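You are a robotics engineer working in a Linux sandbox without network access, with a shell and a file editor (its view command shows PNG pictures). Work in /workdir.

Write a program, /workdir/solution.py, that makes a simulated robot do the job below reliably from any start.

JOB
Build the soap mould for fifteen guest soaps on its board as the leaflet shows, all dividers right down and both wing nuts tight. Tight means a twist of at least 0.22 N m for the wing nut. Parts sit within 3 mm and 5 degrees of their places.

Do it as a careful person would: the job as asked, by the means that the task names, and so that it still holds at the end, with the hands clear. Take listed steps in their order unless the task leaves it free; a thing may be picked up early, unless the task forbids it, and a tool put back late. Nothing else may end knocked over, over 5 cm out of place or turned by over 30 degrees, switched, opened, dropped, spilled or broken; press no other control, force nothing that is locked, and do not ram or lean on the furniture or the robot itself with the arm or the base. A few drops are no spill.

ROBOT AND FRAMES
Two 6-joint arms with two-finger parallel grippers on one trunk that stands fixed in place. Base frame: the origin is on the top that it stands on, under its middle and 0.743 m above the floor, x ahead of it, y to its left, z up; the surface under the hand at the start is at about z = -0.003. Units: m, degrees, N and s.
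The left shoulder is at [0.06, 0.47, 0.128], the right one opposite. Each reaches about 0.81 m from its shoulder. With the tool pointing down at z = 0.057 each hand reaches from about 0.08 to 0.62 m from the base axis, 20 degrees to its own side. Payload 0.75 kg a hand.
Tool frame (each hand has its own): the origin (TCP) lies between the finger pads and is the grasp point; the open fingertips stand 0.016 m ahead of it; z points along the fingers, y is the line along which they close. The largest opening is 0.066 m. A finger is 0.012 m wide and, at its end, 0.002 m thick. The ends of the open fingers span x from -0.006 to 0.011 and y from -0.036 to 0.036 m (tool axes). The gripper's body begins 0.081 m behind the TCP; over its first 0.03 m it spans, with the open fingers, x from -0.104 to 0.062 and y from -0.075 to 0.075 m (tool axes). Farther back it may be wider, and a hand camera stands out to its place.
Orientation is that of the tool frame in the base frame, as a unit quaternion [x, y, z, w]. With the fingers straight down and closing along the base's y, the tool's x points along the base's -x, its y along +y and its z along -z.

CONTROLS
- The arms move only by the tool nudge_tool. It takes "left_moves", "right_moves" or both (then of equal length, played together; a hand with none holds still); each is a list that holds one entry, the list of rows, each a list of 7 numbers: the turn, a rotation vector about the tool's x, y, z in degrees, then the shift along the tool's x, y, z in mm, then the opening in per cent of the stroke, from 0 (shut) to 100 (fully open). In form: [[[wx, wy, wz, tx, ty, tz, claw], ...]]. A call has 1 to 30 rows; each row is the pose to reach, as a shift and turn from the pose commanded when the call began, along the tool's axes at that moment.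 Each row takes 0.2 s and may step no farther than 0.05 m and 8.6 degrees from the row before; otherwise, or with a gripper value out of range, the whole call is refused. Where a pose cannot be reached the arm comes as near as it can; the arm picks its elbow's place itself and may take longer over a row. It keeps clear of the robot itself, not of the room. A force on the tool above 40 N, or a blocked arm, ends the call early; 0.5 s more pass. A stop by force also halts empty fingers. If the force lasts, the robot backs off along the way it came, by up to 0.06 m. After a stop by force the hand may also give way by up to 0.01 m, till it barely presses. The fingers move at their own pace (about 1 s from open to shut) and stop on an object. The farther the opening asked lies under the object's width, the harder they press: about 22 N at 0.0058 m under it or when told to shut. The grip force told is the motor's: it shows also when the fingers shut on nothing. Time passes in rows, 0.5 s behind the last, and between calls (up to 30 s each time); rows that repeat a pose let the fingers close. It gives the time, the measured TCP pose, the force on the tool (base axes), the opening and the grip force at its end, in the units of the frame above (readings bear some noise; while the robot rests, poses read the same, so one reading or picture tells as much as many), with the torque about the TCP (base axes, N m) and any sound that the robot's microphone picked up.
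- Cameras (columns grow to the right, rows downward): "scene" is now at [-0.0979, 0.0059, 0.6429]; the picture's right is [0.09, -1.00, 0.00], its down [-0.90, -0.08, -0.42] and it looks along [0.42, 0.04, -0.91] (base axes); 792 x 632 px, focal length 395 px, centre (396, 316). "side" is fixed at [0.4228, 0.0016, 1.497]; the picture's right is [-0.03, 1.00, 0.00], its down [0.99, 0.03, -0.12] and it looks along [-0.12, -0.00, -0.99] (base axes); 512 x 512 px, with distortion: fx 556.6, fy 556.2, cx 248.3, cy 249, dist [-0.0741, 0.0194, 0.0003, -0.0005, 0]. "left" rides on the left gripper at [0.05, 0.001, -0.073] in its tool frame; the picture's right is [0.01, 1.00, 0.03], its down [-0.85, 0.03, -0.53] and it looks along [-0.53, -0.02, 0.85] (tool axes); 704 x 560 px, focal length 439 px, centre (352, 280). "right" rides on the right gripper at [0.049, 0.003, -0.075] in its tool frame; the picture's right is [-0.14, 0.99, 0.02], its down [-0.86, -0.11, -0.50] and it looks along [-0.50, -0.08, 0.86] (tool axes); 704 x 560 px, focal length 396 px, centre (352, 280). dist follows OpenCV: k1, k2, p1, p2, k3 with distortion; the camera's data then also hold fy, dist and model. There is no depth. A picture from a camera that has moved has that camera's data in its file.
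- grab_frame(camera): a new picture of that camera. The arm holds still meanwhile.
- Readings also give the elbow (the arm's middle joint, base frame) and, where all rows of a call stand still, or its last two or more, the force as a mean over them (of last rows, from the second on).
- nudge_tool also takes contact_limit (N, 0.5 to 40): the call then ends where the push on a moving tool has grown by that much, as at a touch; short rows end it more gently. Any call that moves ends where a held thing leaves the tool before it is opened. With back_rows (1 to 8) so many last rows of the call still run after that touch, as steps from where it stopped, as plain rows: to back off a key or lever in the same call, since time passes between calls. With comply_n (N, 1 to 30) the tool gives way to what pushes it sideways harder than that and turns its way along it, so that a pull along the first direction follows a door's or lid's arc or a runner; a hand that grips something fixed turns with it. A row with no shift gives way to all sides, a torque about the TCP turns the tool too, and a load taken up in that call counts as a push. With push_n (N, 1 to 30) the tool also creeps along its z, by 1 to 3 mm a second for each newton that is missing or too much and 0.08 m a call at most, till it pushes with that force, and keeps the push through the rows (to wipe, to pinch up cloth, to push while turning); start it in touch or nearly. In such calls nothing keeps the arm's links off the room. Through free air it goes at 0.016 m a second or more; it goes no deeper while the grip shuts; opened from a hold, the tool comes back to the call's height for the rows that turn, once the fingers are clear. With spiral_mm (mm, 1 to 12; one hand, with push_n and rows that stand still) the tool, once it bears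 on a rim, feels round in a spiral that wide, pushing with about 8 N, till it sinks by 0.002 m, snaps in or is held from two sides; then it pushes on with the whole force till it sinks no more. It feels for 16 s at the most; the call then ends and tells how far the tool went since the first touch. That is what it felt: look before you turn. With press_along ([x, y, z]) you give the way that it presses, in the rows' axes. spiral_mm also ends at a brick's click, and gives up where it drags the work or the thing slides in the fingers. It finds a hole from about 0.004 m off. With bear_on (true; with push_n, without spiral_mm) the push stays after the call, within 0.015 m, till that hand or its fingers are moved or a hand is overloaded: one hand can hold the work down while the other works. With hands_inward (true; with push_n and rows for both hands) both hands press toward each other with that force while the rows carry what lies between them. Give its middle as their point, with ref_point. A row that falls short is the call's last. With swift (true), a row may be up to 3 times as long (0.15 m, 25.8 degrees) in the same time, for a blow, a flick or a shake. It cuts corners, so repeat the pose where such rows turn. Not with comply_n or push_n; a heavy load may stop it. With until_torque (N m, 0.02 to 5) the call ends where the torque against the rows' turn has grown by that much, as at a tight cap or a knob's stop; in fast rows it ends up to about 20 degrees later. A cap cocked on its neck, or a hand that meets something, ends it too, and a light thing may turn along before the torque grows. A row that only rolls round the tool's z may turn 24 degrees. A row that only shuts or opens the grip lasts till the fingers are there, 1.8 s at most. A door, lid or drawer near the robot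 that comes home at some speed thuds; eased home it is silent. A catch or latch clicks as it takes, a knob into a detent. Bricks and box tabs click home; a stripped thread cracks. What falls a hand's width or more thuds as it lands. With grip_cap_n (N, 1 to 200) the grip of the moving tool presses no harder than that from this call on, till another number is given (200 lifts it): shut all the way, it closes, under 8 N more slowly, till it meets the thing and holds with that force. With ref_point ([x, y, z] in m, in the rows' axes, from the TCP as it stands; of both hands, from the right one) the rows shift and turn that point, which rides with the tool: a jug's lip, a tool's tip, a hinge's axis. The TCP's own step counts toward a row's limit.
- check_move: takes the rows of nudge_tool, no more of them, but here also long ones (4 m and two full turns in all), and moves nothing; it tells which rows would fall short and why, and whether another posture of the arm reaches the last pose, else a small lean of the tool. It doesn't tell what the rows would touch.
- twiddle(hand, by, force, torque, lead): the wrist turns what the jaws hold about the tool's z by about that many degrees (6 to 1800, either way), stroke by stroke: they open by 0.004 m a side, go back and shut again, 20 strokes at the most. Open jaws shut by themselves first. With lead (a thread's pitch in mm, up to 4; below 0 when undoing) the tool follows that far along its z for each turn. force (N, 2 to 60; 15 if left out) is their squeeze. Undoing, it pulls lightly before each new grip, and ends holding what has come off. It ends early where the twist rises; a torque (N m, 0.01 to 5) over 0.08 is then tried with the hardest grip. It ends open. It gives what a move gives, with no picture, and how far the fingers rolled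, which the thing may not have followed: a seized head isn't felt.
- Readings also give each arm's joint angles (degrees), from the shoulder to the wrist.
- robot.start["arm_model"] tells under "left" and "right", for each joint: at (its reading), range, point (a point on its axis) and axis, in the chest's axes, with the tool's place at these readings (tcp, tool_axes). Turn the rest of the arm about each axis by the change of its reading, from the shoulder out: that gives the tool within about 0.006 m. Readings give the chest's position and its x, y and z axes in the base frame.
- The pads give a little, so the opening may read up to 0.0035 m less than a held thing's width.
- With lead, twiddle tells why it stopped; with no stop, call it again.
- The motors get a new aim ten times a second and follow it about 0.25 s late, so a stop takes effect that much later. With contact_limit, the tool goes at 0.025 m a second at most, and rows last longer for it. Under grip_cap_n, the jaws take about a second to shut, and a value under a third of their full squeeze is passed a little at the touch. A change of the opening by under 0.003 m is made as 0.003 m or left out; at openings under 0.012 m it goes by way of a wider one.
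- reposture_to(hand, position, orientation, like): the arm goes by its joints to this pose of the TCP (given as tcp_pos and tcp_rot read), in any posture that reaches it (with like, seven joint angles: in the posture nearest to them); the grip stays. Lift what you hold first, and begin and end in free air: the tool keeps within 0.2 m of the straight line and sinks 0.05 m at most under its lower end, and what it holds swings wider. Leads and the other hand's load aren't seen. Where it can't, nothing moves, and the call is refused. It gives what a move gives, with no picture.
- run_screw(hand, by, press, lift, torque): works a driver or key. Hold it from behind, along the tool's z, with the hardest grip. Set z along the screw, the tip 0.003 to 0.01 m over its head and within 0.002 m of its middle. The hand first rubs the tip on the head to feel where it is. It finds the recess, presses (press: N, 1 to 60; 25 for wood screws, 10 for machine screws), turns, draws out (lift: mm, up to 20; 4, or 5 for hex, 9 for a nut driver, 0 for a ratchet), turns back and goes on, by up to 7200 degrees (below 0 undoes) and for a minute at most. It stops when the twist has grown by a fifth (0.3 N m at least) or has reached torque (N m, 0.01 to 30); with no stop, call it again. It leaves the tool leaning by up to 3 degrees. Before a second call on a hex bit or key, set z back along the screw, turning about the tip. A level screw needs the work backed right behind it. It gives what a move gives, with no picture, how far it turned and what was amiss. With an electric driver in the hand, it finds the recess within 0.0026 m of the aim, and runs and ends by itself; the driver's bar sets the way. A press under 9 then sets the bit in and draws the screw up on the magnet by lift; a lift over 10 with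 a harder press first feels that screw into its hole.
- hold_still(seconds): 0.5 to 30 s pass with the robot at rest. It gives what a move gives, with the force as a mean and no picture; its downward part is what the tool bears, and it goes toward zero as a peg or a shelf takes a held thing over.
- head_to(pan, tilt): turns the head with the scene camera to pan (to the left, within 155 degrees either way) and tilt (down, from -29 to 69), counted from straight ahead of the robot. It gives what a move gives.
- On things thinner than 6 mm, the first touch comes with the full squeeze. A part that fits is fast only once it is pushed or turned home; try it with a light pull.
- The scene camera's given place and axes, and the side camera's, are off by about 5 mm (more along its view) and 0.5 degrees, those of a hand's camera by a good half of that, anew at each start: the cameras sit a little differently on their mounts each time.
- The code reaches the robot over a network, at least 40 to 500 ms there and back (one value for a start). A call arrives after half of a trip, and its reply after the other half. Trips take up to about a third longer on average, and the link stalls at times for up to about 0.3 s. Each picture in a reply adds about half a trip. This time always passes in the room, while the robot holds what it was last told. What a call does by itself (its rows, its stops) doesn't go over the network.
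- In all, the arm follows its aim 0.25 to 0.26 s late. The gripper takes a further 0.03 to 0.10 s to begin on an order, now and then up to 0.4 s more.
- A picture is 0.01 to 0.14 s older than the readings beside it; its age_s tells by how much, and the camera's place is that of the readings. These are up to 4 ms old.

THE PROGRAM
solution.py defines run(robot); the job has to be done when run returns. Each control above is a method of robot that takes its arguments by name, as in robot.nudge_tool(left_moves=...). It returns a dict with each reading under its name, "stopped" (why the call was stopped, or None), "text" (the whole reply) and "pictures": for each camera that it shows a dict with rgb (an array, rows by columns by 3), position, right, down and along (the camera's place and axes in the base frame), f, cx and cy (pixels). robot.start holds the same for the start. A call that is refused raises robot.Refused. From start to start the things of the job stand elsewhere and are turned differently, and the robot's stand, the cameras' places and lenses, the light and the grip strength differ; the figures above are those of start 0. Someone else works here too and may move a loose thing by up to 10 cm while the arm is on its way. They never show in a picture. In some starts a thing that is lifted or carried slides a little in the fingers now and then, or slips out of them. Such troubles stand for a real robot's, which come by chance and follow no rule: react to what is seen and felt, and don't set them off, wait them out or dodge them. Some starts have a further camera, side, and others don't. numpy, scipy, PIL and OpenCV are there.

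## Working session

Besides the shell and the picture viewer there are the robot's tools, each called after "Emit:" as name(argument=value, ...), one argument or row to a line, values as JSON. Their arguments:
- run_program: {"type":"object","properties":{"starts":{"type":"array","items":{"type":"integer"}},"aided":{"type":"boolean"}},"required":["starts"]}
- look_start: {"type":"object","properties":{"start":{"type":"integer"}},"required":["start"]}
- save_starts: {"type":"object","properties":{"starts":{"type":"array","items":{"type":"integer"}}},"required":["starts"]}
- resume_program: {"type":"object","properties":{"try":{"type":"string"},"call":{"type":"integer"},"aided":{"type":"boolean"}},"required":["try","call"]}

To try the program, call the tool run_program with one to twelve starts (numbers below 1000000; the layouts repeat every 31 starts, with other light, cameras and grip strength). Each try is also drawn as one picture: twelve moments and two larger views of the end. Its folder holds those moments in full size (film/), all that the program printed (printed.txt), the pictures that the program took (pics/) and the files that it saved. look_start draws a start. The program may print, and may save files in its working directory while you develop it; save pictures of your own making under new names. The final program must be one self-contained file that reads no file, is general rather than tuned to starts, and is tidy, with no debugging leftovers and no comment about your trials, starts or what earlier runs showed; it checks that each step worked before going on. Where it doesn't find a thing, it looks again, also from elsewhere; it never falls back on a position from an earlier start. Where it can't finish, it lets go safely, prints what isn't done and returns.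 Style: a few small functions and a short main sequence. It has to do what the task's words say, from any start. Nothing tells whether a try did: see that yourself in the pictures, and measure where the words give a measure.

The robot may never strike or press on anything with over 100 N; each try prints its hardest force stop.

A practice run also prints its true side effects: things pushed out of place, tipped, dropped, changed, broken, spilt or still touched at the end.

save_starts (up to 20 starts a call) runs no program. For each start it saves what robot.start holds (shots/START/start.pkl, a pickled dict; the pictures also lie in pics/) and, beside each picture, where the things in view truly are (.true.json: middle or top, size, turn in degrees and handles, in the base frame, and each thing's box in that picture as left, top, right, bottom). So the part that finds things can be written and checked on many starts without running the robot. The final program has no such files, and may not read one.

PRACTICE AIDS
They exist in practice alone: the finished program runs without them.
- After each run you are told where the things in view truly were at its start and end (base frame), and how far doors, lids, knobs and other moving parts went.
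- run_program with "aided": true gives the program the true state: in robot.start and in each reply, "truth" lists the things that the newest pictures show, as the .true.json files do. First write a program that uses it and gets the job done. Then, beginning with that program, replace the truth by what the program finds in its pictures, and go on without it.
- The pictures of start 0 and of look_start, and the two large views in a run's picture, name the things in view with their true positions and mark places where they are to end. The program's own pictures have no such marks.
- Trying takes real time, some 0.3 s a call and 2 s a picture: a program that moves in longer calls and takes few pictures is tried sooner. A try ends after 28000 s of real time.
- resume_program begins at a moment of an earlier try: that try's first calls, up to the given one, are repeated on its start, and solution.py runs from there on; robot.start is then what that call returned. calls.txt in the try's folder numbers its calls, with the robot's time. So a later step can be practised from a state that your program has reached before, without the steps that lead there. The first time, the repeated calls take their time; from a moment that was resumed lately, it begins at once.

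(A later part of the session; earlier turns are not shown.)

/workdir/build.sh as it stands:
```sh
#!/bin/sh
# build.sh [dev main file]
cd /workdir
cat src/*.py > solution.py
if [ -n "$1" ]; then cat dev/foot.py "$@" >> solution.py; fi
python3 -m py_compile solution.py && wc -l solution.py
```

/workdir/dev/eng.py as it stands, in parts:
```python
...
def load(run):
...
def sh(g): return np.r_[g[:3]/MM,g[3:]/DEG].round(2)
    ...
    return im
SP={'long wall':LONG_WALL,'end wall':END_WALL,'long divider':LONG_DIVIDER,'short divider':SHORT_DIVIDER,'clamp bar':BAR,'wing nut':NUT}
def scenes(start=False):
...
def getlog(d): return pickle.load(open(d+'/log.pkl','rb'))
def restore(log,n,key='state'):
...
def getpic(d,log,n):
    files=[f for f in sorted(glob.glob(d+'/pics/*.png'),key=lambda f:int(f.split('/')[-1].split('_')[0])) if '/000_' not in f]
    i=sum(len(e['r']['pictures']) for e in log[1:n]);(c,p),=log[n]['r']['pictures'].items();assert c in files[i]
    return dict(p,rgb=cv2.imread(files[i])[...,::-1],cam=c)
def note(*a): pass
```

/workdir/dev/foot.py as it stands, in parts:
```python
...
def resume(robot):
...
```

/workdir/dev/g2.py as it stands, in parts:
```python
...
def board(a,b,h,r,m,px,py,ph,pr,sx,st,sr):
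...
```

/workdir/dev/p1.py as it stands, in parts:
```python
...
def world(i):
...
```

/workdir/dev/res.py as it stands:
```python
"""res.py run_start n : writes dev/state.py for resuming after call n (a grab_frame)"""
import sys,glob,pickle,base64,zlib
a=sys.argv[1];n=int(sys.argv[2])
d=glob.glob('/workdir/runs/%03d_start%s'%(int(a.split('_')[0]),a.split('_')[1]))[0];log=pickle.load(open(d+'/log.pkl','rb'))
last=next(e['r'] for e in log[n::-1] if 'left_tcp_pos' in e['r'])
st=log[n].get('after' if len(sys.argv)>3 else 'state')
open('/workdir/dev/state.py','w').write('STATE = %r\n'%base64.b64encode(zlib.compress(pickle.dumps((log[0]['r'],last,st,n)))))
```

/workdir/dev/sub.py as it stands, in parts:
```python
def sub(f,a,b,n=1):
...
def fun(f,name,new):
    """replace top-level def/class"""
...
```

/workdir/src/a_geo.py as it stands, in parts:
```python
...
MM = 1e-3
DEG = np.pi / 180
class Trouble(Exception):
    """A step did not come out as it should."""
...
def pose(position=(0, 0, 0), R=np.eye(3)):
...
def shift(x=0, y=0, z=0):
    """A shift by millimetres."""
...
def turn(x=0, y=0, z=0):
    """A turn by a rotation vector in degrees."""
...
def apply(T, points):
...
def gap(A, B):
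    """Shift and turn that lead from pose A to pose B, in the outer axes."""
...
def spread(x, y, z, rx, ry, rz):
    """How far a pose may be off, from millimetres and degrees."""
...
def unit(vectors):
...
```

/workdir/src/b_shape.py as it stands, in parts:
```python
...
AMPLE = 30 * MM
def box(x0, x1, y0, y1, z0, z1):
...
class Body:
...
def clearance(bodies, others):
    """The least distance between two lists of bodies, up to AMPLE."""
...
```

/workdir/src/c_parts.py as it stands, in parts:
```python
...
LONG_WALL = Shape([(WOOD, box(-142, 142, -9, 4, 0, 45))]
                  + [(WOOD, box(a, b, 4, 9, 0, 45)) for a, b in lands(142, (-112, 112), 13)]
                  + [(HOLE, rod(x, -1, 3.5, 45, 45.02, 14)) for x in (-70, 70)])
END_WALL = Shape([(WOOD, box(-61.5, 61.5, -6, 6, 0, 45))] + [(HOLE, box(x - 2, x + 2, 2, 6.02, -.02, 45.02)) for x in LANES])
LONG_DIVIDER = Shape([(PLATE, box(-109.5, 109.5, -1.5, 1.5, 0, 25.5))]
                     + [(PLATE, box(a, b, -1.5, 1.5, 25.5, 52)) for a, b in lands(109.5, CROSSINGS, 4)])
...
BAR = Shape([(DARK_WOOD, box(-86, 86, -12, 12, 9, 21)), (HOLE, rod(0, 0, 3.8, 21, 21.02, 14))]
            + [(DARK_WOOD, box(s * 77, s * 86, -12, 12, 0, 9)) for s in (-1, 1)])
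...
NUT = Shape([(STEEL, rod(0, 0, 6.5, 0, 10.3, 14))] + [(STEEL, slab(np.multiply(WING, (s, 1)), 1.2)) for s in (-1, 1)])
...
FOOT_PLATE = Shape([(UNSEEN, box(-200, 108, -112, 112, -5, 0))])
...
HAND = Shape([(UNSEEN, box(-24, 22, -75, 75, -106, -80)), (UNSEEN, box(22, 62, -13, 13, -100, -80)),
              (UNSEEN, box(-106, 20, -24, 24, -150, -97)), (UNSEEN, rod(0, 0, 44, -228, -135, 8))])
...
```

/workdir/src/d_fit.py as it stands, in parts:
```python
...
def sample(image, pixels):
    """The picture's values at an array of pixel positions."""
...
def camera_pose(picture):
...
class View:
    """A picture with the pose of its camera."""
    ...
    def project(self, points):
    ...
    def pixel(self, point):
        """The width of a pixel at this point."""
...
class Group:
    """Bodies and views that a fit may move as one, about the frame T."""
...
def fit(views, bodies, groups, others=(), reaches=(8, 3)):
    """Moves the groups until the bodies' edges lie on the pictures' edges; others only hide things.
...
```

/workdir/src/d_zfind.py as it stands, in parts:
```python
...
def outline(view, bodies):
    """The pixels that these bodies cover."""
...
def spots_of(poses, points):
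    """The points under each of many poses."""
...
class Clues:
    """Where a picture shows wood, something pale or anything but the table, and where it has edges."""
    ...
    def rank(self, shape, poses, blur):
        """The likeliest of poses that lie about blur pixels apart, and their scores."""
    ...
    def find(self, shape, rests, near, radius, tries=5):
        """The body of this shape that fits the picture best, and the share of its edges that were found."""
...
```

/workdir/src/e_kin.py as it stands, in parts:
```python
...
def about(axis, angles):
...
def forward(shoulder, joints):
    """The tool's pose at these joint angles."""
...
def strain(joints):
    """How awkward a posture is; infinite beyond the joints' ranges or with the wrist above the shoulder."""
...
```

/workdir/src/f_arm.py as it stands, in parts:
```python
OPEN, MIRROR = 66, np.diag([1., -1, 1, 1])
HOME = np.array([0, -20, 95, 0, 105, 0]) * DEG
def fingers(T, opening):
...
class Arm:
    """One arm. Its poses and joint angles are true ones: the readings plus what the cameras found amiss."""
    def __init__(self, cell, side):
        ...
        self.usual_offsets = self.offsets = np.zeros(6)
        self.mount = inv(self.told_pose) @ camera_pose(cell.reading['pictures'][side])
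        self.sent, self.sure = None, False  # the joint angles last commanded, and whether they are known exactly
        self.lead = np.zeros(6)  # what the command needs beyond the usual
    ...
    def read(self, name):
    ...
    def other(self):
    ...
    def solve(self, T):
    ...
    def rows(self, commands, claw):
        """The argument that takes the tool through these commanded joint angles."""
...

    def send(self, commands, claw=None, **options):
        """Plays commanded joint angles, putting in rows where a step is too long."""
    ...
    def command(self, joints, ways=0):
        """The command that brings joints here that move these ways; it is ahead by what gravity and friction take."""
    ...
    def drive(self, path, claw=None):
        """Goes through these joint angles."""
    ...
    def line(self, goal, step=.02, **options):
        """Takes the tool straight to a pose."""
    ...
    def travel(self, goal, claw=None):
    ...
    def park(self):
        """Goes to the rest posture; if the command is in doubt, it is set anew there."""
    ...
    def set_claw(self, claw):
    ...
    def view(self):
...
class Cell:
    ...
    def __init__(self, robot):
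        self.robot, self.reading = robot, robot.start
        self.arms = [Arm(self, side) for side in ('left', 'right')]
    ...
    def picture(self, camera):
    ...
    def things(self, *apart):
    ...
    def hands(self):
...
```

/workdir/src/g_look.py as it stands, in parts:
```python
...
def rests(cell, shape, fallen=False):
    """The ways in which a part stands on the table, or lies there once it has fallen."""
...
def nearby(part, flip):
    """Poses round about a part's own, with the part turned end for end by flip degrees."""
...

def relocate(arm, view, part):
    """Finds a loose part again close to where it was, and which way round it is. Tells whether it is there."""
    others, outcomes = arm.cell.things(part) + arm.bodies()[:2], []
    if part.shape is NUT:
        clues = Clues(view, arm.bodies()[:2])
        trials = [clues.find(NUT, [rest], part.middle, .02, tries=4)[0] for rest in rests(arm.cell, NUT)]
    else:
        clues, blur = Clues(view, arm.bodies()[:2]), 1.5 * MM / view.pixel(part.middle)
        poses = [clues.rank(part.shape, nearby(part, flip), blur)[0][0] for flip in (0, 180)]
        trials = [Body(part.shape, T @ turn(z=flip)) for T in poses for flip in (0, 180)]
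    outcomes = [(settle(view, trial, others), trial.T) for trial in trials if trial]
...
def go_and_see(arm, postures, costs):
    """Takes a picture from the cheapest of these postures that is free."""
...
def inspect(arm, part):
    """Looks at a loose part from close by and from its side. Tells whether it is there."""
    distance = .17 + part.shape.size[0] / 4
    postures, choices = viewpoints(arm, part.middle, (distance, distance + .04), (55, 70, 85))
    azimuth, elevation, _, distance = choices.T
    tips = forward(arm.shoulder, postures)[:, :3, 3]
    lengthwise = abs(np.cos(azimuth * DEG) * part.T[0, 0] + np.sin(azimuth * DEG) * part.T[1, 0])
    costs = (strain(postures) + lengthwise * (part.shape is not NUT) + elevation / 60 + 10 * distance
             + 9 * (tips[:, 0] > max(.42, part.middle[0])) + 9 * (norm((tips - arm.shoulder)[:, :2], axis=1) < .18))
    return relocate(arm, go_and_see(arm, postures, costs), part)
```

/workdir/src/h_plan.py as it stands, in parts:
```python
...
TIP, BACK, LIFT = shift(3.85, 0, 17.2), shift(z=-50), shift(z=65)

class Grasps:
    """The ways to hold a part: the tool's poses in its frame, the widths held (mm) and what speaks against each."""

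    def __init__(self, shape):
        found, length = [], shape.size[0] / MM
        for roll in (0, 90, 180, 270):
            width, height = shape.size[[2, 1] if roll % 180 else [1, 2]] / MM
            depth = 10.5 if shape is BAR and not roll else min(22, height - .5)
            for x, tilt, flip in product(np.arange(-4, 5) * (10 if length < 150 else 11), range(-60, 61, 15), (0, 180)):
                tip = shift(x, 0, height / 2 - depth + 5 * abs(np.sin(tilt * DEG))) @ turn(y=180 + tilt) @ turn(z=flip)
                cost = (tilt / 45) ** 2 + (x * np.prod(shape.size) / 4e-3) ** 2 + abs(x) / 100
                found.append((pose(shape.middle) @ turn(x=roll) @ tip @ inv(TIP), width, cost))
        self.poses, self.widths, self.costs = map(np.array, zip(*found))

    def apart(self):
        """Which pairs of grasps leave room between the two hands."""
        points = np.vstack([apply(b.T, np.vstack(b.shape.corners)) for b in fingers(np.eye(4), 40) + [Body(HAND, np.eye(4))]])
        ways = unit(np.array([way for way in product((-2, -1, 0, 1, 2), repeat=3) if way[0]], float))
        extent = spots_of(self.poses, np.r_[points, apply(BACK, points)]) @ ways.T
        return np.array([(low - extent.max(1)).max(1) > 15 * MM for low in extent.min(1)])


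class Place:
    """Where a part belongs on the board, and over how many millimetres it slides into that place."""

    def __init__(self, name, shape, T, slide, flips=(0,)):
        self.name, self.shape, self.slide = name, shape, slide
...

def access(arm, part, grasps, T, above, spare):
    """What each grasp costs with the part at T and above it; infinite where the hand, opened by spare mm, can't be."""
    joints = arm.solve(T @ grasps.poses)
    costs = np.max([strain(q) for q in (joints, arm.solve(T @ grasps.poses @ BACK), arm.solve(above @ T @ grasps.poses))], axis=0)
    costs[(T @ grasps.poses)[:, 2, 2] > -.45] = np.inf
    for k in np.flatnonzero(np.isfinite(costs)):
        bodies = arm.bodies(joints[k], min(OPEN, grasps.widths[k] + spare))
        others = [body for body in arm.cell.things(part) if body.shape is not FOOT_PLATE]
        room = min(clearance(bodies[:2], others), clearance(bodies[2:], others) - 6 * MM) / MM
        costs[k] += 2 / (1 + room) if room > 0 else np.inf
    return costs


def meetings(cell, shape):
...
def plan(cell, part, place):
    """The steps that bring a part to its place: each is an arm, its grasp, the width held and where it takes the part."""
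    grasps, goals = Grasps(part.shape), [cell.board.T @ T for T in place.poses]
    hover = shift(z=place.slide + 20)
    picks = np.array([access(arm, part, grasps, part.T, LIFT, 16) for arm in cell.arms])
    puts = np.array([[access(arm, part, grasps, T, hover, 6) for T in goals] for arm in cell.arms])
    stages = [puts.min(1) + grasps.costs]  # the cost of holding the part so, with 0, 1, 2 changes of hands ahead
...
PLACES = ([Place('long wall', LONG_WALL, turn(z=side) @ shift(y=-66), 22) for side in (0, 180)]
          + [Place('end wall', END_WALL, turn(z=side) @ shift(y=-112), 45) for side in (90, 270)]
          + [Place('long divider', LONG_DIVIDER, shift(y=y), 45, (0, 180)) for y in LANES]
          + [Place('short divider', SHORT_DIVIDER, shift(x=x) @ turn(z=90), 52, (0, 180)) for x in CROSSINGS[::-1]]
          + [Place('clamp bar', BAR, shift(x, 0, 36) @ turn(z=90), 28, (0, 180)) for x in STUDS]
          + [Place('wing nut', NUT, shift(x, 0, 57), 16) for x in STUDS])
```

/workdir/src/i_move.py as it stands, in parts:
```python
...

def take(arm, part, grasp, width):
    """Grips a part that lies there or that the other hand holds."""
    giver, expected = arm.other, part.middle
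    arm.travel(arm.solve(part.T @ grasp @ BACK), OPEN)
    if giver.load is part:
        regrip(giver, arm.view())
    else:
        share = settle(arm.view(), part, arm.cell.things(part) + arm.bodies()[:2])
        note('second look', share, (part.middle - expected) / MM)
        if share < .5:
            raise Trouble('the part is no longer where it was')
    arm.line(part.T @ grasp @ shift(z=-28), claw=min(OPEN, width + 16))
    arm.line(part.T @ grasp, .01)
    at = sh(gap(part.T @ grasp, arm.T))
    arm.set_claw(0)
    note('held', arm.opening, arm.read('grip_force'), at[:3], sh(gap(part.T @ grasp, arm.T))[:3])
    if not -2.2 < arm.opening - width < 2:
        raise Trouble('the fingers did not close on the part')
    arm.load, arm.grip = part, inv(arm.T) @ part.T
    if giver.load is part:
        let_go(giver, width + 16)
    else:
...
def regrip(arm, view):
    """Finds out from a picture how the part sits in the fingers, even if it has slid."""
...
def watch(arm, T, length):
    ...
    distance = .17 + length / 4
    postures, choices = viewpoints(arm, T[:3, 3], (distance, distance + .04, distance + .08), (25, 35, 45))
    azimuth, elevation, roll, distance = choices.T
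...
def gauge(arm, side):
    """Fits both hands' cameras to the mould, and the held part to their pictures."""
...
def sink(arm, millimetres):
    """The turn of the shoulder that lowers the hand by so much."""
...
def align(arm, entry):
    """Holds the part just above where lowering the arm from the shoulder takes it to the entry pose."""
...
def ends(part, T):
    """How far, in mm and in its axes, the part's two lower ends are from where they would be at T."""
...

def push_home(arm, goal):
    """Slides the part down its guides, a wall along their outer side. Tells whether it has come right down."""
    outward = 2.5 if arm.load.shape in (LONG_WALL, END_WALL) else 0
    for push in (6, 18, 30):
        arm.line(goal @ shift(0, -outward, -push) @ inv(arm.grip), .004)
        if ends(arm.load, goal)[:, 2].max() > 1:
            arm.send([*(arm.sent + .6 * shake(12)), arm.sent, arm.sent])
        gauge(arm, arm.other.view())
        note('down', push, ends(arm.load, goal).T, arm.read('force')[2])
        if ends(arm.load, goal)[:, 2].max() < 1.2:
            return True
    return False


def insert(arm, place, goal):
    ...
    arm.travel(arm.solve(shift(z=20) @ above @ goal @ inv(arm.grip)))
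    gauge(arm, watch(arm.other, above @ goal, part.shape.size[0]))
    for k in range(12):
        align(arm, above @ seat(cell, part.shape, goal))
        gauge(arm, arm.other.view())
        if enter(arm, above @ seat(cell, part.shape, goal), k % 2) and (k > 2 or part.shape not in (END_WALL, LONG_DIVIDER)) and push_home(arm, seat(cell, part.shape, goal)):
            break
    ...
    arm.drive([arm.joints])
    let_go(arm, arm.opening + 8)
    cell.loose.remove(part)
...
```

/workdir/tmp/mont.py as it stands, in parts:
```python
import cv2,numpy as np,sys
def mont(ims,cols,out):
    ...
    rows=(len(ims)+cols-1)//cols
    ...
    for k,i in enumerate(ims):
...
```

View /workdir/tmp/m.png

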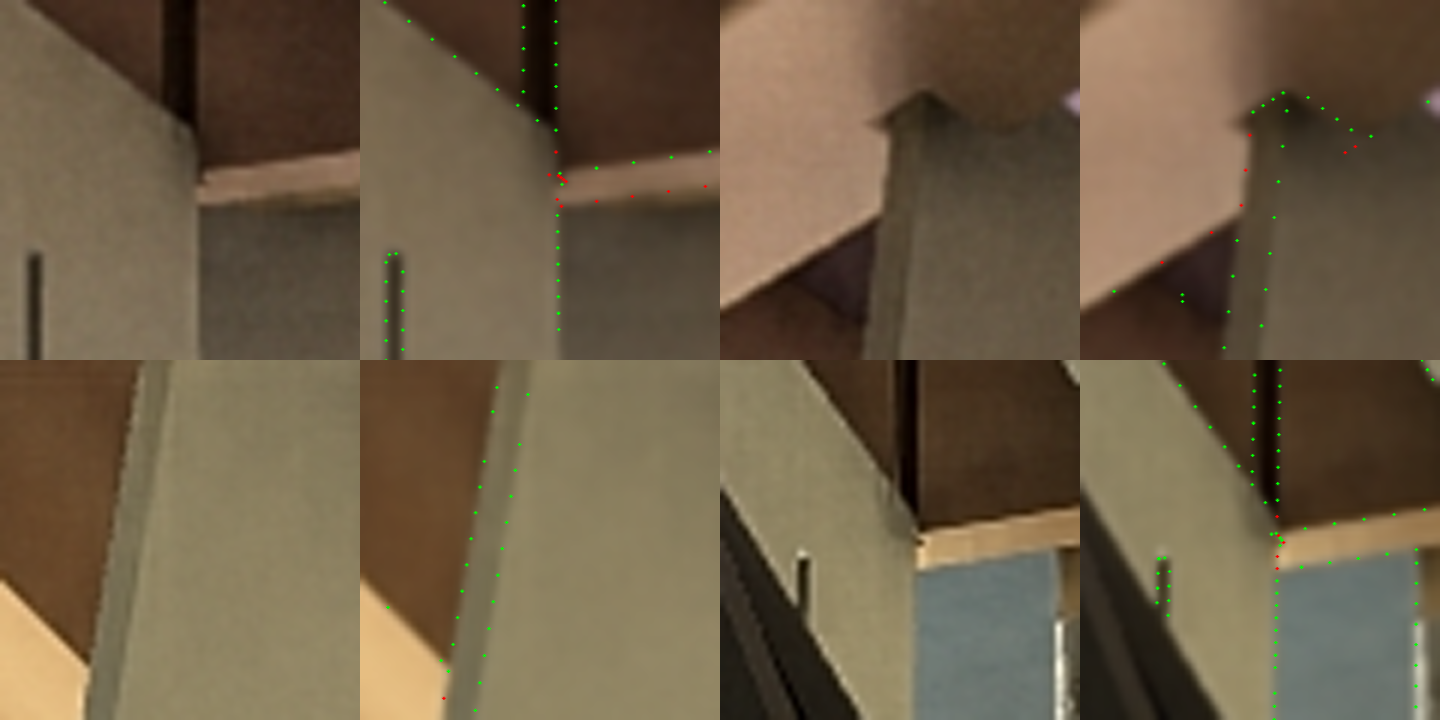

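```bash
cd /workdir/dev && python3 - <<'E'
from sub import *
sub('f_arm',"""        self.mount = inv(self.told_pose) @ camera_pose(cell.reading['pictures'][side])
""","""        self.mount = inv(self.told_pose) @ camera_pose(cell.first[side])
""")
sub('f_arm',"self.robot, self.reading = robot, robot.start","self.robot, self.reading, self.first = robot, robot.start, robot.start['pictures']")
sub('f_arm',"""    def send(self, commands""","""    def allowed(self, joints):
        \"\"\"Whether the robot lets the hand come this near to its own body.\"\"\"
        if norm(forward(0, joints)[:2, 3]) > .2:
            return True
        above = np.r_[joints[0], HOME[1:5], joints[5]]
        path = [*np.linspace(self.sent, above, 8)[1:], *np.linspace(above, self.command(joints), 5)[1:]]
        return 'fall short' not in self.cell.robot.check_move(**self.rows(path, 52))['text']

    def send(self, commands""")
fun('g_look','viewpoints','''
def viewpoints(arm, target, distances, elevations, rolls=(0, 180), aims=(17,)):
    """Postures that show the target aim degrees off the tool's axis, each with its azimuth, elevation and distance."""
    choices = np.array(list(product(range(0, 360, 15), elevations, distances, rolls, aims)), float)
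    azimuth, elevation, _, roll, aim = choices.T * DEG
    sight = about(2, azimuth) @ about(1, np.pi / 2 + elevation) @ about(2, roll)
    T = np.tile(np.eye(4), (len(choices), 1, 1))
    T[:, :3, :3] = sight @ about(1, aim)
    T[:, :3, 3] = target - sight[..., 2] * choices[:, 2:3] - T[:, :3, :3] @ arm.mount[:3, 3]
    joints = arm.solve(T)
    reached = np.isfinite(strain(joints)) & (norm((T[:, :3, 3] - arm.shoulder)[:, :2], axis=1) > .18)
    return joints[reached], choices[reached, :3].T
''')
sub('g_look',"""    postures, choices = viewpoints(arm, part.middle, (distance, distance + .04), (55, 70, 85))
    azimuth, elevation, _, distance = choices.T
""","""    postures, (azimuth, elevation, distance) = viewpoints(arm, part.middle, (distance, distance + .04), (55, 70, 85))
""")
sub('g_look'," + 9 * (norm((tips - arm.shoulder)[:, :2], axis=1) < .18))",")")
fun('h_plan','Grasps','''
class Grasps:
    """Ways to hold a part: the tool's pose in its frame, the least and most opening (mm) and what speaks against it."""

    def __init__(self, ways):
        self.poses, self.widths, self.costs = map(np.array, zip(*ways))

    def apart(self):
        """Which pairs of grasps leave room between the two hands."""
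        points = np.vstack([apply(b.T, np.vstack(b.shape.corners)) for b in fingers(np.eye(4), 40) + [Body(HAND, np.eye(4))]])
        ways = unit(np.array([way for way in product((-2, -1, 0, 1, 2), repeat=3) if way[0]], float))
        extent = spots_of(self.poses, np.r_[points, apply(BACK, points)]) @ ways.T
        return np.array([(low - extent.max(1)).max(1) > 15 * MM for low in extent.min(1)])


def grasps_across(shape):
    """The ways to hold a long part across its thickness or its height."""
    length = shape.size[0] / MM
    for roll in (0, 90, 180, 270):
        width, height = shape.size[[2, 1] if roll % 180 else [1, 2]] / MM
        depth = 10.5 if shape is BAR and not roll else min(22, height - .5)
        for x, tilt, flip in product(np.arange(-4, 5) * (10 if length < 150 else 11), range(-60, 61, 15), (0, 180)):
            tip = shift(x, 0, height / 2 - depth + 5 * abs(np.sin(tilt * DEG))) @ turn(y=180 + tilt) @ turn(z=flip)
            cost = (tilt / 45) ** 2 + (x * np.prod(shape.size) / 4e-3) ** 2 + abs(x) / 100
            yield pose(shape.middle) @ turn(x=roll) @ tip @ inv(TIP), (width - 2.2, width + 2), cost
''')
fun('h_plan','access','''
def access(arm, part, grasps, T, above, spare):
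    """What each grasp costs with the part at T and above it; infinite where the hand, opened by spare mm, can't be."""
    joints = arm.solve(T @ grasps.poses)
    costs = np.max([strain(q) for q in (joints, arm.solve(T @ grasps.poses @ BACK), arm.solve(above @ T @ grasps.poses))], axis=0)
    costs[(T @ grasps.poses)[:, 2, 2] > -.45] = np.inf
    others = [body for body in arm.cell.things(part) if body.shape is not FOOT_PLATE]
    for k in np.flatnonzero(np.isfinite(costs)):
        bodies = arm.bodies(joints[k], min(OPEN, grasps.widths[k, 1] + spare))
        room = min(clearance(bodies[:2], others), arm.cell.room(bodies[2:], apart=part) - 6 * MM) / MM
        costs[k] += 2 / (1 + room) if room > 0 and arm.allowed(joints[k]) else np.inf
    return costs
''')
sub('h_plan',"grasps, goals = Grasps(part.shape),","grasps, goals = Grasps(grasps_across(part.shape)),")
sub('h_plan',"part.T, LIFT, 16)","part.T, LIFT, 14)")
sub('h_plan',"T, hover, 6)","T, hover, 4)")
fun('i_move','take','''
def take(arm, part, grasp, width):
    """Grips a part that lies there or that the other hand holds."""
    giver, expected = arm.other, part.middle
    arm.travel(arm.solve(part.T @ grasp @ BACK), OPEN)
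    if giver.load is part:
        regrip(giver, arm.view())
    elif not best_fit(arm, arm.view(), part, [part.T] + [shift(*step) @ part.T for step in np.r_[np.eye(3), -np.eye(3)] * 4]):
        raise Trouble('the part is no longer where it was')
    arm.line(part.T @ grasp @ shift(z=-28), claw=min(OPEN, width[1] + 14))
    arm.line(part.T @ grasp, .01)
    arm.set_claw(0)
    note('held', arm.opening, arm.read('grip_force'), 'look', (part.middle - expected) / MM, 'at', sh(gap(part.T @ grasp, arm.T))[:3])
    if not width[0] < arm.opening < width[1]:
        raise Trouble('the fingers did not close on the part')
    arm.load, arm.grip = part, inv(arm.T) @ part.T
    if giver.load is part:
        let_go(giver, 16)
    else:
        arm.line(LIFT @ arm.T, .012)
''')
fun('i_move','let_go','''
def let_go(arm, spare):
    arm.load = None
    arm.set_claw(min(OPEN, arm.opening + spare))
    arm.line(arm.T @ BACK, .012)
''')
fun('g_look','settle','''
def best_fit(arm, view, part, poses):
    """Fits a loose part to a close view, starting from each of these poses. Tells whether it is there."""
    freedom = spread(2, 2, 1.5, 4, 4, 4) if part.shape is NUT else spread(3, 3, 2, .3, .3, 1.5)
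    reach, outcomes = max(4, round(3 * MM / view.pixel(part.middle))), [(0, None)]
    for trial in (Body(part.shape, T) for T in poses):
        share, count = fit([view], [trial], [Group([trial], pose(trial.middle), freedom)],
                           arm.cell.things(part) + arm.bodies()[:2], (reach, 4, 2))
        outcomes.append((share[0] * (count[0] > 15) - 2 * norm(trial.middle - part.middle), trial.T))
    share, T = max(outcomes, key=lambda outcome: outcome[0])
    if share < .75: note('best_fit', [o[0] for o in outcomes[1:]])
    if share > .6:
        part.T = T
    return share > .6
''')
fun('g_look','relocate','''
def relocate(arm, view, part):
    """Finds a loose part again close to where it was, and which way round it is. Tells whether it is there."""
    clues = Clues(view, arm.bodies()[:2])
    if part.shape is NUT:
        trials = [clues.find(NUT, [rest], part.middle, .02, tries=4)[0] for rest in rests(arm.cell, NUT)]
        return best_fit(arm, view, part, [trial.T for trial in trials if trial])
    poses = [clues.rank(part.shape, nearby(part, flip), 1.5 * MM / view.pixel(part.middle))[0][0] for flip in (0, 180)]
    return best_fit(arm, view, part, [T @ turn(z=flip) for T in poses for flip in (0, 180)])
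''')
fun('i_move','watch','''
def watch(arm, T, shape):
    """Brings the free hand's camera to where it has a part at T in full sight, from the side and above."""
    distances = .17 + shape.size[0] / 5 + np.array([0, .04, .08])
    postures, (azimuth, elevation, distance) = viewpoints(arm, T[:3, 3], distances, (25, 35, 45), (0, 150, 180, 210), (14, 22, 30))
    aside = np.arcsin(np.clip(abs(np.cos(azimuth * DEG) * T[0, 1] + np.sin(azimuth * DEG) * T[1, 1]), 0, 1)) / DEG
    tools, lens = forward(arm.shoulder, postures), View(arm.cell.first[arm.side], arm.mount)
    sight = cv2.distanceTransform(np.uint8(np.pad(~outline(lens, fingers(np.eye(4), OPEN)), 1)), cv2.DIST_L2, 3)
    corners = apply(T, box(-.5, .5, 0, 0, -.02, .025) * [shape.size[0], 0, 1])
    hidden = (sample(sight, lens.project(spots_of(inv(tools), corners))[0]) < 20).mean(1)
    costs = strain(postures) + abs(aside - 55) / 40 + abs(elevation - 35) / 30 + 8 * hidden + 10 * distance + 9 * (tools[:, 0, 3] > .42)
    k = costs.argmin(); note('watch', aside[k], elevation[k], distance[k], hidden[k])
    return go_and_see(arm, postures, costs)
''')
fun('i_move','enter','''
def ease(arm, goal, swing):
    """Goes to these joint angles while the wrist wiggles the hand every way, by swing degrees."""
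    ways = np.sign((goal - arm.joints).round(5)) * [1, 1, 1, 0, 0, 0]
    wiggle = swing * DEG * np.sin(np.outer([*range(14), 0, 0], [0, 0, 0, 1.57, 1.05, 2.3]))
    path = [*np.linspace(arm.joints, goal, 10), *[goal] * 6]
    arm.send([arm.command(joints, ways) + aside for joints, aside in zip(path, wiggle)])


def enter(arm, entry):
    """Sets both ends of the held part a few millimetres into their guides. Tells whether the cameras see them in."""
    align(arm, entry)
    e0 = ends(arm.load, entry)
    arm.drive(np.linspace(arm.joints, arm.joints + sink(arm, ends(arm.load, entry)[:, 2].mean() + 5), 6)[1:])
    for swing in (.5, .8, 0):
        gauge(arm, arm.other.view())
        e = ends(arm.load, entry)
        note('  ENTER', 'ok' if e[:, 2].max() < -2 else 'NO', 'k%d' % align.k, 'h', e0[:, 2], 'seen', e[0, 0], e[:, 1], e[:, 2])
        if e[:, 2].max() < -2:
            return True
        if swing:
            ease(arm, arm.solve(entry @ shift(np.clip(e[0, 2] - e[1, 2], -3, 3) / 2, 0, -6) @ inv(arm.grip)), swing)
    return False
''')
fun('i_move','shake','')
fun('i_move','push_home','''
def push_home(arm, goal):
    """Slides the part down its guides in stages, a wall along their outer side. Tells whether it has come right down."""
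    outward, hitches = 2.5 if arm.load.shape in (LONG_WALL, END_WALL) else 0, 0
    height = ends(arm.load, goal)[:, 2].max()
    while height > 1.2 and hitches < 4:
        aim = height - 14 - 2 * hitches if height > 12 else -8 - 8 * hitches
        ease(arm, arm.solve(goal @ shift(0, -outward, aim) @ inv(arm.grip)), .3 + .15 * hitches)
        gauge(arm, arm.other.view())
        before, height = height, ends(arm.load, goal)[:, 2].max()
        hitches += height > before - 5 or aim < 0
        if hitches: note('down', aim, ends(arm.load, goal).T, arm.read('force')[2])
    return height <= 1.2
''')
sub('i_move',"gauge(arm, watch(arm.other, above @ goal, part.shape.size[0]))\n    for k in range(12):","gauge(arm, watch(arm.other, above @ goal, part.shape))\n    for k in range(8):")
sub('i_move',", k % 2) and (k > 2 or part.shape not in (END_WALL, LONG_DIVIDER)) and",") and")
sub('i_move',"let_go(arm, arm.opening + 8)","let_go(arm, 8)")
open('/workdir/src/j_nuts.py','w').write('''# ---------------------------------------------------------------- the wing nuts

def pinches(tilts):
    """The ways to hold a nut by the tips of its wings, with the tool so many degrees off its axis."""
    for tilt, flip in product(tilts, (90, 270)):
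        pads = shift(z=14.5) @ turn(x=180 + tilt) @ turn(z=flip)
        yield pads @ (shift(z=6) @ inv(TIP) if tilt else shift(z=-6)), (32, 38), abs(abs(tilt) - 45) / 60


def grabs():
    """The ways to get hold of a lying nut anyhow, just to move it."""
    for heading, lean, flip in product(range(0, 360, 15), (15, 40), (0, 180)):
        pads = shift(z=12) @ turn(x=-90) @ turn(z=heading) @ turn(y=180 + lean) @ turn(z=flip)
        yield pads @ shift(z=6) @ inv(TIP), (7, 38), 2 * abs(np.sin(2 * heading * DEG)) + abs(np.cos(heading * DEG)) / 2


def free_spots(cell, part, rest):
    """Poses, turned every way, in which the part would rest on the table well clear of everything."""
    spots = [shift(x, y) for x in range(120, 401, 40) for y in range(-320, 401, 40)]
    spots = [spot for spot in spots if clearance([Body(part.shape, spot @ rest)], cell.things(part)) >= AMPLE]
    return np.array([spot @ turn(z=yaw) @ rest for spot in spots for yaw in range(0, 360, 30)])


def best_move(cell, nut, grasps, spots, costs):
    """The easiest step that takes the nut to one of these spots, which have their own costs; None if there is none."""
    moves = [(np.inf, None)]
    for arm in cell.arms:
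        picks = access(arm, nut, grasps, nut.T, LIFT, 14) + grasps.costs
        rough = (strain(arm.solve(spots[:, None] @ grasps.poses)) + picks).min(1) + costs
        for k in [k for k in np.argsort(rough)[:40] if np.isfinite(rough[k])]:
            if rough[k] < min(cost for cost, _ in moves):
                totals = picks + access(arm, nut, grasps, spots[k], LIFT, 14) + costs[k]
                moves.append((totals.min(), (arm, grasps.poses[totals.argmin()], grasps.widths[totals.argmin()], spots[k])))
    return min(moves, key=lambda move: move[0])[1]


def plan_nut(cell, nut, place):
    """The nut's next step: on to its stud if it stands ready, else to stand ready, else to lie handier."""
    goal, from_above = cell.board.T @ place.poses[0], Grasps(pinches([0]))
    arm = min(cell.arms, key=lambda arm: norm(arm.shoulder - goal[:3, 3]))
    picks = access(arm, nut, from_above, nut.T, LIFT, 14)
    if picks.min() < 3:
        return arm, from_above.poses[picks.argmin()], from_above.widths[0], goal
    lying, standing = (free_spots(cell, nut, rest) for rest in rests(cell, NUT))
    ready = np.max([strain(arm.solve(T @ standing[:, None] @ from_above.poses)) for T in (np.eye(4), LIFT)], axis=0).min(1)
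    inner = [30 * np.max([.3 - norm((spots[:, :3, 3] - a.shoulder)[:, :2], axis=1) for a in cell.arms], axis=0, initial=0)
             + norm(spots[:, :3, 3] - nut.middle, axis=1) for spots in (lying, standing)]
    move = (best_move(cell, nut, Grasps(pinches(range(-60, 61, 15))), standing, ready + inner[1])
            or best_move(cell, nut, Grasps(grabs()), lying, inner[0]))
    if not move:
        raise Trouble('no hand can get at the wing nut')
    return move


def put_down(arm, T):
    """Sets the held part on the table."""
    arm.travel(arm.solve(shift(z=30) @ T @ inv(arm.grip)))
    arm.view()
    arm.line(shift(z=-1.5) @ T @ inv(arm.grip), .006)
    arm.load.T = T
    let_go(arm, 16)


''')
E
cat > m5.py <<'E'
def main(robot):
    cell = resume(robot)
    for place in PLACES[12:]:
        nut = [b for b in cell.loose if b.shape is NUT][place is PLACES[13]]
        for k in range(4):
            arm = min(cell.arms, key=lambda arm: norm(arm.shoulder - nut.middle))
            arm.other.park(); arm.offsets = arm.usual_offsets
            ok = inspect(arm, nut)
            note('inspect', ok, nut.middle / MM, nut.T[:3, 2], [(t['centre'], t['yaw'], t['tilt']) for t in robot.truth if t['name'] == 'wing nut'])
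            t = time.time(); arm, grasp, width, T = plan_nut(cell, nut, place)
            note('plan', time.time() - t, arm.side, grasp[:3, 2], width, T[:3, 3] / MM, T[:3, 2])
            if T[2, 3] > .03: break
            arm.other.park()
            take(arm, nut, grasp, width)
            put_down(arm, T)
        cell.picture('scene'); note('READY')
E
cd /workdir && python3 dev/res.py 15_0 763 && ./build.sh dev/state.py dev/m5.py && cd dev && cat > t.py <<'E'
from p1 import *
Arm.allowed=lambda s,q:(lambda T:norm(T[:2,3])>.135+.045*abs(unit(T[:2,3])@T[:2,1])*(1+min(0,unit(T[:2,3])@T[:2,2])))(forward(0,q))
def job(i):
    c=world(i);L=[];t0=time.time()
    c.mould+=[Body(p.shape,c.board.T@p.poses[0]) for p in PLACES[:12]];c.loose=[b for b in c.loose if b.shape is NUT]
    for nut in c.loose:
      T0=nut.T
      for flip in (0,180):
        nut.T=pose(nut.middle)@turn(z=flip)@pose(-nut.middle)@T0;s=''
        for k in range(4):
            try: a,g,w,T=plan_nut(c,nut,PLACES[12])
            except Trouble: s+='NONE';break
            if T[2,3]>.03: break
            s+='%s%s%d(%d %d)'%(a.side[0],'P' if w[0]>20 else 'G',np.arccos(-g[2,2])/DEG+.5 if w[0]>20 else np.arccos(abs(g[0,1]))/DEG+.5,T[0,3]*100+.5,T[1,3]*100+.5);nut.T=T
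        L.append(s);nut.T=T0
    return '%d: '%i+' '.join(L)+' t%d'%(time.time()-t0)
for l in Pool(2).imap(job,[0,2,3,5,8,9,12,19,21,24]): print(l,flush=True)
E
python3 t.py
```

```text
1369 solution.py
0: lP60(12 8) lG0(12 16)lG0(12 16)lG0(12 16)lG0(12 16) lP45(12 8) lP45(12 8) t49
2: lG90(36 40)lP45(12 8) lG90(36 40)lP60(12 8) lP60(12 8) lG0(36 40)lP45(12 8) t29
3: lP15(12 4) lP15(12 4) rP45(12 -7) lG0(32 28)lG0(32 28)lG0(32 28)lG0(32 28) t51
5: lG0(12 12)lG0(12 12)lG0(12 12)lG0(12 12) lP60(40 0) lP60(40 0) lP60(40 0) t49
8: lG45(12 16)lG0(12 16)lG0(12 16)lG0(12 16) lG30(12 16)lG0(12 16)lP45(12 8) lG0(36 40)lP45(12 8) lP45(12 8) t84
9: lG0(28 8)lP60(28 4) lP60(24 4) lP45(16 4) lP45(16 4) t18
12: lG0(12 16)lG0(12 16)lG0(12 16)lG0(12 16) lP60(12 8) lG90(12 16)lG0(12 16)lG0(12 16)lG0(12 16) lG90(12 16)lP60(12 8) t113
19: lG0(32 32)lP45(12 8) lG90(32 32)lP45(12 8) lP45(12 8) lP45(12 8) t24
21: lG0(12 16)lG0(12 16)lG0(12 16)lG0(12 16) lP45(12 8) lG0(32 32)lP45(12 8) lP45(12 8) t67
24: lG0(12 8)lG0(12 8)lG0(12 8)lG0(12 8) lP45(12 8) lP45(16 4) lP45(16 4) t66
```

```bash
cd /workdir/dev && python3 - <<'E'
from sub import *
fun('h_plan','access','''
def effort(arm, tools, above=LIFT):
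    """How awkward it is to take or leave a part with the tool at these poses; infinite if the hand meets the table."""
    costs = np.max([strain(arm.solve(T)) for T in (tools, tools @ BACK, above @ tools)], axis=0)
    lowest = (tools[..., 2, :3] @ np.vstack(HAND.corners).T).min(-1) + tools[..., 2, 3]
    return np.where((lowest > arm.cell.table + 8 * MM) & (tools[..., 2, 2] < -.45), costs, np.inf)


def access(arm, part, grasps, T, above=LIFT, spare=14):
    """What each grasp costs with the part at T and above it; infinite where the hand, opened by spare mm, can't be."""
    joints, costs = arm.solve(T @ grasps.poses), effort(arm, T @ grasps.poses, above)
    others = [body for body in arm.cell.things(part) if body.shape is not FOOT_PLATE]
    for k in np.flatnonzero(np.isfinite(costs)):
        bodies = arm.bodies(joints[k], min(OPEN, grasps.widths[k, 1] + spare))
        room = min(clearance(bodies[:2], others), clearance(bodies[2:], others) - 6 * MM) / MM
        costs[k] += 2 / (1 + room) if room > 0 and arm.allowed(joints[k]) else np.inf
    return costs
''')
sub('h_plan',"part.T, LIFT, 14)","part.T)")
fun('j_nuts','best_move','''
def best_move(cell, part, grasps, spots, costs):
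    """The easiest step that takes a part to one of these spots, which have their own costs; None if there is none."""
    least, move = np.inf, None
    for arm in cell.arms:
        picks = access(arm, part, grasps, part.T) + grasps.costs
        rough = (effort(arm, spots[:, None] @ grasps.poses[picks < np.inf]) + picks[picks < np.inf]).min(1, initial=np.inf) + costs
        for k in np.argsort(rough)[:40]:
            if rough[k] + .3 < least:
                totals = picks + access(arm, part, grasps, spots[k]) + costs[k]
                if totals.min() < least:
                    least, move = totals.min(), (arm, grasps.poses[totals.argmin()], grasps.widths[totals.argmin()], spots[k])
    return move
''')
fun('j_nuts','free_spots','''
def free_spots(cell, part, rest):
    """Poses, turned every way, in which the part would rest on the table well clear of everything and of the shoulders."""
    spots = [shift(x, y) for x in range(120, 401, 40) for y in range(-400, 401, 40) if np.hypot(x - 60, abs(y) - 470) > 280]
    spots = [spot for spot in spots if clearance([Body(part.shape, spot @ rest)], cell.things(part)) >= AMPLE]
    return np.array([spot @ turn(z=yaw) @ rest for spot in spots for yaw in range(0, 360, 30)])
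''')
fun('j_nuts','plan_nut','''
def plan_nut(cell, nut, place):
    """The nut's next step: on to its stud if it stands ready, else to stand ready, else to lie handier."""
    goal, from_above, slanting = cell.board.T @ place.poses[0], Grasps(pinches([0])), Grasps(pinches(range(-60, 61, 15)))
    arm = min(cell.arms, key=lambda arm: norm(arm.shoulder - goal[:3, 3]))
    picks = access(arm, nut, from_above, nut.T)
    if picks.min() < 3:
        return arm, from_above.poses[picks.argmin()], from_above.widths[0], goal
    lying, standing = (free_spots(cell, nut, rest) for rest in rests(cell, NUT))
    ready = effort(arm, standing[:, None] @ from_above.poses).min(1) + norm(standing[:, :3, 3] - nut.middle, axis=1)
    move = best_move(cell, nut, slanting, standing, ready)
    if not move:
        handy = [effort(a, lying[:, None] @ slanting.poses) + (effort(a, standing[:, None] @ slanting.poses) + ready[:, None]).min(0)
                 for a in cell.arms]
        move = best_move(cell, nut, Grasps(grabs()), lying, np.min(handy, axis=(0, 2)) + 5 * norm(lying[:, :3, 3] - nut.middle, axis=1))
    if not move:
        raise Trouble('no hand can get at the wing nut')
    return move
''')
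E
python3 t.py; cd .. && ./build.sh dev/state.py dev/m5.py
```

```text
0: lP60(16 -19) lG0(24 24)lP45(12 8) lP45(12 8) lP45(12 8) t3
2: lG90(32 36)lP45(12 8) lG90(32 36)lG0(32 36)lP60(12 8) lP60(12 8) lG0(36 40)lP45(12 8) t6
3: lP15(12 4) lP15(12 4) rP45(12 -7) lG0(24 24)lP45(16 -19) t9
5: lG0(12 0)lG0(12 0)lG0(12 0)lG0(12 0) lP60(40 0) lP60(40 0) lP60(40 0) t9
8: lG45(12 16)lG0(12 16)lG0(12 16)lG0(12 16) lG30(12 16)lG0(12 16)lP45(12 8) lG0(32 36)lP45(12 8) lP45(12 8) t10
9: lG0(28 8)lG0(28 8)lP45(24 4) lP60(24 4) lP45(16 4) lP45(16 4) t3
12: lG0(12 16)lG0(12 16)lP45(12 8) lP60(12 8) lG90(16 20)lG0(16 20)lP45(12 8) lG90(16 20)lG0(16 20)lP45(12 8) t8
19: lG0(32 36)lP60(16 8) lG90(32 36)lG0(32 36)lP45(12 8) lP45(12 8) lP45(12 8) t4
21: lG0(12 16)lG0(12 16)lG0(12 16)lG0(12 16) lP60(16 -19) lG0(32 36)lP45(12 8) lP60(16 -19) t8
24: lG0(12 8)lG0(12 8)lG0(12 8)lG0(12 8) lP45(12 8) lP45(16 4) lP45(16 4) t7
1376 solution.py
```

```bash
cd /workdir/dev && python3 - <<'E'
from sub import *
fun('j_nuts','best_move','''
def best_move(cell, part, grasps, spots, takers):
    """The easiest step that takes a part to one of these spots; None if there is none.

    One of the takers, each an arm with its grasps and their further costs, has to get at the part there.
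    """
    least, move, far = np.inf, None, 2 * norm(spots[:, :3, 3] - part.middle, axis=1)
    onward = np.min([effort(taker, spots[:, None] @ ways.poses) + costs for taker, ways, costs in takers], axis=(0, 2))
    for arm in cell.arms:
        picks = access(arm, part, grasps, part.T) + grasps.costs
        rough = (effort(arm, spots[:, None] @ grasps.poses[picks < np.inf]) + picks[picks < np.inf]).min(1, initial=np.inf) + onward + far
        for k in np.argsort(rough)[:150]:
            if rough[k] + .3 < least:
                totals = picks + access(arm, part, grasps, spots[k]) + far[k]
                totals += np.min([access(taker, part, ways, spots[k]) + costs for taker, ways, costs in takers])
                if totals.min() < least:
                    least, move = totals.min(), (arm, grasps.poses[totals.argmin()], grasps.widths[totals.argmin()], spots[k])
    return move
''')
fun('j_nuts','plan_nut','''
def plan_nut(cell, nut, place):
    """The nut's next step: on to its stud if it stands ready, else to stand ready, else to lie handier."""
    goal, from_above, slanting = cell.board.T @ place.poses[0], Grasps(pinches([0])), Grasps(pinches(range(-60, 61, 15)))
    arm = min(cell.arms, key=lambda arm: norm(arm.shoulder - goal[:3, 3]))
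    picks = access(arm, nut, from_above, nut.T)
    if picks.min() < 3:
        return arm, from_above.poses[picks.argmin()], from_above.widths[0], goal
    lying, standing = (free_spots(cell, nut, rest) for rest in rests(cell, NUT))
    righters = [(a, slanting, effort(a, standing[:, None] @ slanting.poses).min(0) + slanting.costs) for a in cell.arms]
    move = best_move(cell, nut, slanting, standing, [(arm, from_above, 0)]) or best_move(cell, nut, Grasps(grabs()), lying, righters)
    if not move:
        raise Trouble('no hand can get at the wing nut')
    return move
''')
E
python3 t.py; cd .. && ./build.sh dev/state.py dev/m5.py
```

```text
0: lP60(16 -19) lG0(24 24)lP45(12 8) lP45(12 8) lP45(12 8) t5
2: lG90(32 36)lP45(12 8) lG90(36 40)lP45(12 8) lP60(20 -19) lG0(36 40)lP45(12 8) t5
3: lP15(12 4) lP15(12 4) rP45(12 -7) lG0(28 28)lP45(16 -19) t13
5: lG0(12 12)lP45(40 0) lP60(40 0) lP60(40 0) lP60(40 0) t8
8: lG45(32 36)lP45(12 8) lG30(12 16)lP45(12 8) lG0(32 36)lP45(12 8) lP45(12 8) t9
9: lG0(28 8)lP45(28 4) lP60(28 4) lP45(16 8) lP45(16 8) t3
12: lG0(16 20)lP45(12 8) lP60(16 8) lG90(12 16)lP45(12 8) lG90(16 20)rP45(12 8) t12
19: lG0(32 36)lP45(12 8) lG90(32 32)lP45(12 8) lP45(12 8) lP45(12 8) t5
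21: lG0(28 28)lP45(12 8) lP60(16 -19) lG0(32 36)lP45(12 8) lP60(16 -19) t11
24: lG0(12 12)lP45(12 8) lP60(16 8) lP45(16 8) lP45(16 8) t7
1377 solution.py
```

Emit:
resume_program(
  try="015_start0",
  call=763,
  aided=true,
)

```text
start 0: the program ran to its end; ended at 1902 s after 36 calls; force stops 1, the hardest at 48 N; side effects: none; picture: runs/017_start0/film.png
truly, at the start (base frame, m): long wall middle [0.265, 0.217, 0.019], turned -2.0 degrees; end wall middle [0.42, 0.001, 0.019], turned 78.0 degrees; long wall middle [0.339, 0.278, 0.019], turned 10.0 degrees; end wall middle [0.413, -0.164, 0.019], turned 31.0 degrees; long divider middle [0.316, -0.226, 0.027], turned 1.0 degrees; long divider middle [0.316, -0.262, 0.027], turned 1.0 degrees; short divider middle [0.317, -0.298, 0.027], turned 1.0 degrees; short divider middle [0.318, -0.334, 0.027], turned 1.0 degrees; short divider middle [0.318, -0.37, 0.027], turned 1.0 degrees; short divider middle [0.319, -0.406, 0.027], turned 1.0 degrees; clamp bar middle [0.364, 0.357, 0.007], turned 95.0 degrees; clamp bar middle [0.308, 0.469, 0.007], turned 76.0 degrees; wing nut middle [0.111, 0.342, 0.003], turned -139.0 degrees; wing nut middle [0.186, 0.316, 0.003], turned 96.0 degrees; leaflet middle [0.618, 0.03, 0.129], turned -85.0 degrees; cornflower jar middle [0.603, -0.378, 0.053], turned -115.0 degrees
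truly, at the end (base frame, m): long wall middle [0.353, 0.0, 0.035], turned -89.0 degrees; end wall middle [0.285, 0.111, 0.035], turned 1.0 degrees; long wall middle [0.22, -0.003, 0.035], turned 91.0 degrees; end wall middle [0.289, -0.113, 0.035], turned -179.0 degrees; long divider middle [0.307, 0.0, 0.039], turned 91.0 degrees; long divider middle [0.268, -0.001, 0.039], turned -89.0 degrees; short divider middle [0.286, 0.064, 0.039], turned 1.0 degrees; short divider middle [0.287, 0.021, 0.039], turned 1.0 degrees; short divider middle [0.288, -0.022, 0.039], turned 1.0 degrees; short divider middle [0.289, -0.065, 0.039], turned 1.0 degrees; clamp bar middle [0.289, -0.128, 0.059], turned 91.0 degrees; clamp bar middle [0.308, 0.469, 0.007], turned 76.0 degrees; wing nut middle [0.117, 0.345, 0.003], turned -147.0 degrees; wing nut middle [0.186, 0.316, 0.003], turned 96.0 degrees; cornflower jar middle [0.603, -0.378, 0.053], turned -115.0 degrees
<run_path>.Trouble: the left arm was stopped: stopped in row 1 (left hand): the force on the tool passed its limit at 48 N (the readings are from after the stop); the commanded pose is now the measured one
```

```bash
cd /workdir && cut -c1-250 runs/017_start0/notes.txt; ls runs/017_start0/pics; tail -12 runs/017_start0/calls.txt | cut -c1-160
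```

```text
768: inspect True [109.0 347.1 3.9] [-.66 .75 -.00] [[[.11 .34 .00] -139.0 90] [[.19 .32 .00] 96.0 90]]
794: plan 6.1 left [-.00 -.97 .26] [7 38] [240.0 240.0 7.4] [.50 .87 .00]
799: STOPPED stopped in row 1 (left hand): the force on the tool passed its limit at 48 N (the readings are from after the stop); the commanded pose is now the measured one
799: 043, in take
    arm.set_claw(0)
    ~~~~~~~~~~~~^^^
  File "solution.py", line 716, in set_claw
    self.send([self.sent] * 4, claw)
    ~~~~~~~~~^^^^^^^^^^^^^^^^^^^^^^^
  File "solution.py", line 648, in send
    raise Trouble(f'the {self.side} arm was stopped: {stopped or "out of reach"}')
<run_path>.Trouble: the left arm was stopped: stopped in row 1 (left hand): the force on the tool passed its limit at 48 N (the readings are from after the stop); the commanded pose is now the measured one

799: wall 25 cpu 5 clock 1901.6
823_scene.json
823_scene.png
828_left.json
828_left.png
856_left.json
856_left.png
788 1891.0 s check_move
789 1891.1 s check_move
790 1891.2 s check_move
791 1891.3 s check_move
792 1891.4 s check_move
793 1891.6 s check_move
794 1891.7 s check_move
795 1897.0 s nudge_tool
796 1897.1 s grab_frame
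797 1899.0 s nudge_tool
798 1900.7 s nudge_tool
799 1901.6 s nudge_tool
```

```bash
cd /workdir/dev && python3 - <<'E'
from sub import *
sub('/workdir/dev/eng.py',"""    i=sum(len(e['r']['pictures']) for e in log[1:n]);(c,p)""","""    i=len(files)-sum(len(e['r']['pictures']) for e in log[n:]);(c,p)""")
E
cat > t.py <<'E'
from eng import *
log=getlog('/workdir/runs/017_start0');c=restore(log,796,'after');a=c.arms[0]
for n in (795,797,798,799):
    c.reading=log[n]['r'];print(n,(a.T@TIP)[:3,3]/MM,a.read('force'),a.opening,(a.joints/DEG), (log[n]['drive']['path'][-1]+a.offsets)/DEG if 'drive' in log[n] else '')
print(c.table)
E
python3 t.py; python3 v.py 17_0 768+ 796+
```

```text
795 [117.71 342.61  45.61] [5.2, -9.2, 0.5] 65.9 [-54.03 -19.69 147.28  -6.65  67.25  -1.63] [-54.1  -19.91 147.23  -6.59  67.27  -1.61]
797 [109.06 340.98  25.45] [2.9, -1.6, 6.0] 51.8 [-55.67 -16.07 149.56  -8.19  62.05  -1.72] [-55.58 -16.11 149.57  -8.12  61.96  -1.68]
798 [104.44 343.55   4.81] [1.0, 6.3, 38.2] 51.8 [-56.53 -12.89 152.29  -8.85  55.91  -1.91] [-56.66 -11.79 153.12  -9.21  54.07  -1.14]
799 [106.36 345.75   4.4 ] [-3.0, -1.1, 5.9] 44.6 [-56.68 -13.05 152.44  -7.85  55.79  -2.37] 
0.0010147038921855603
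```

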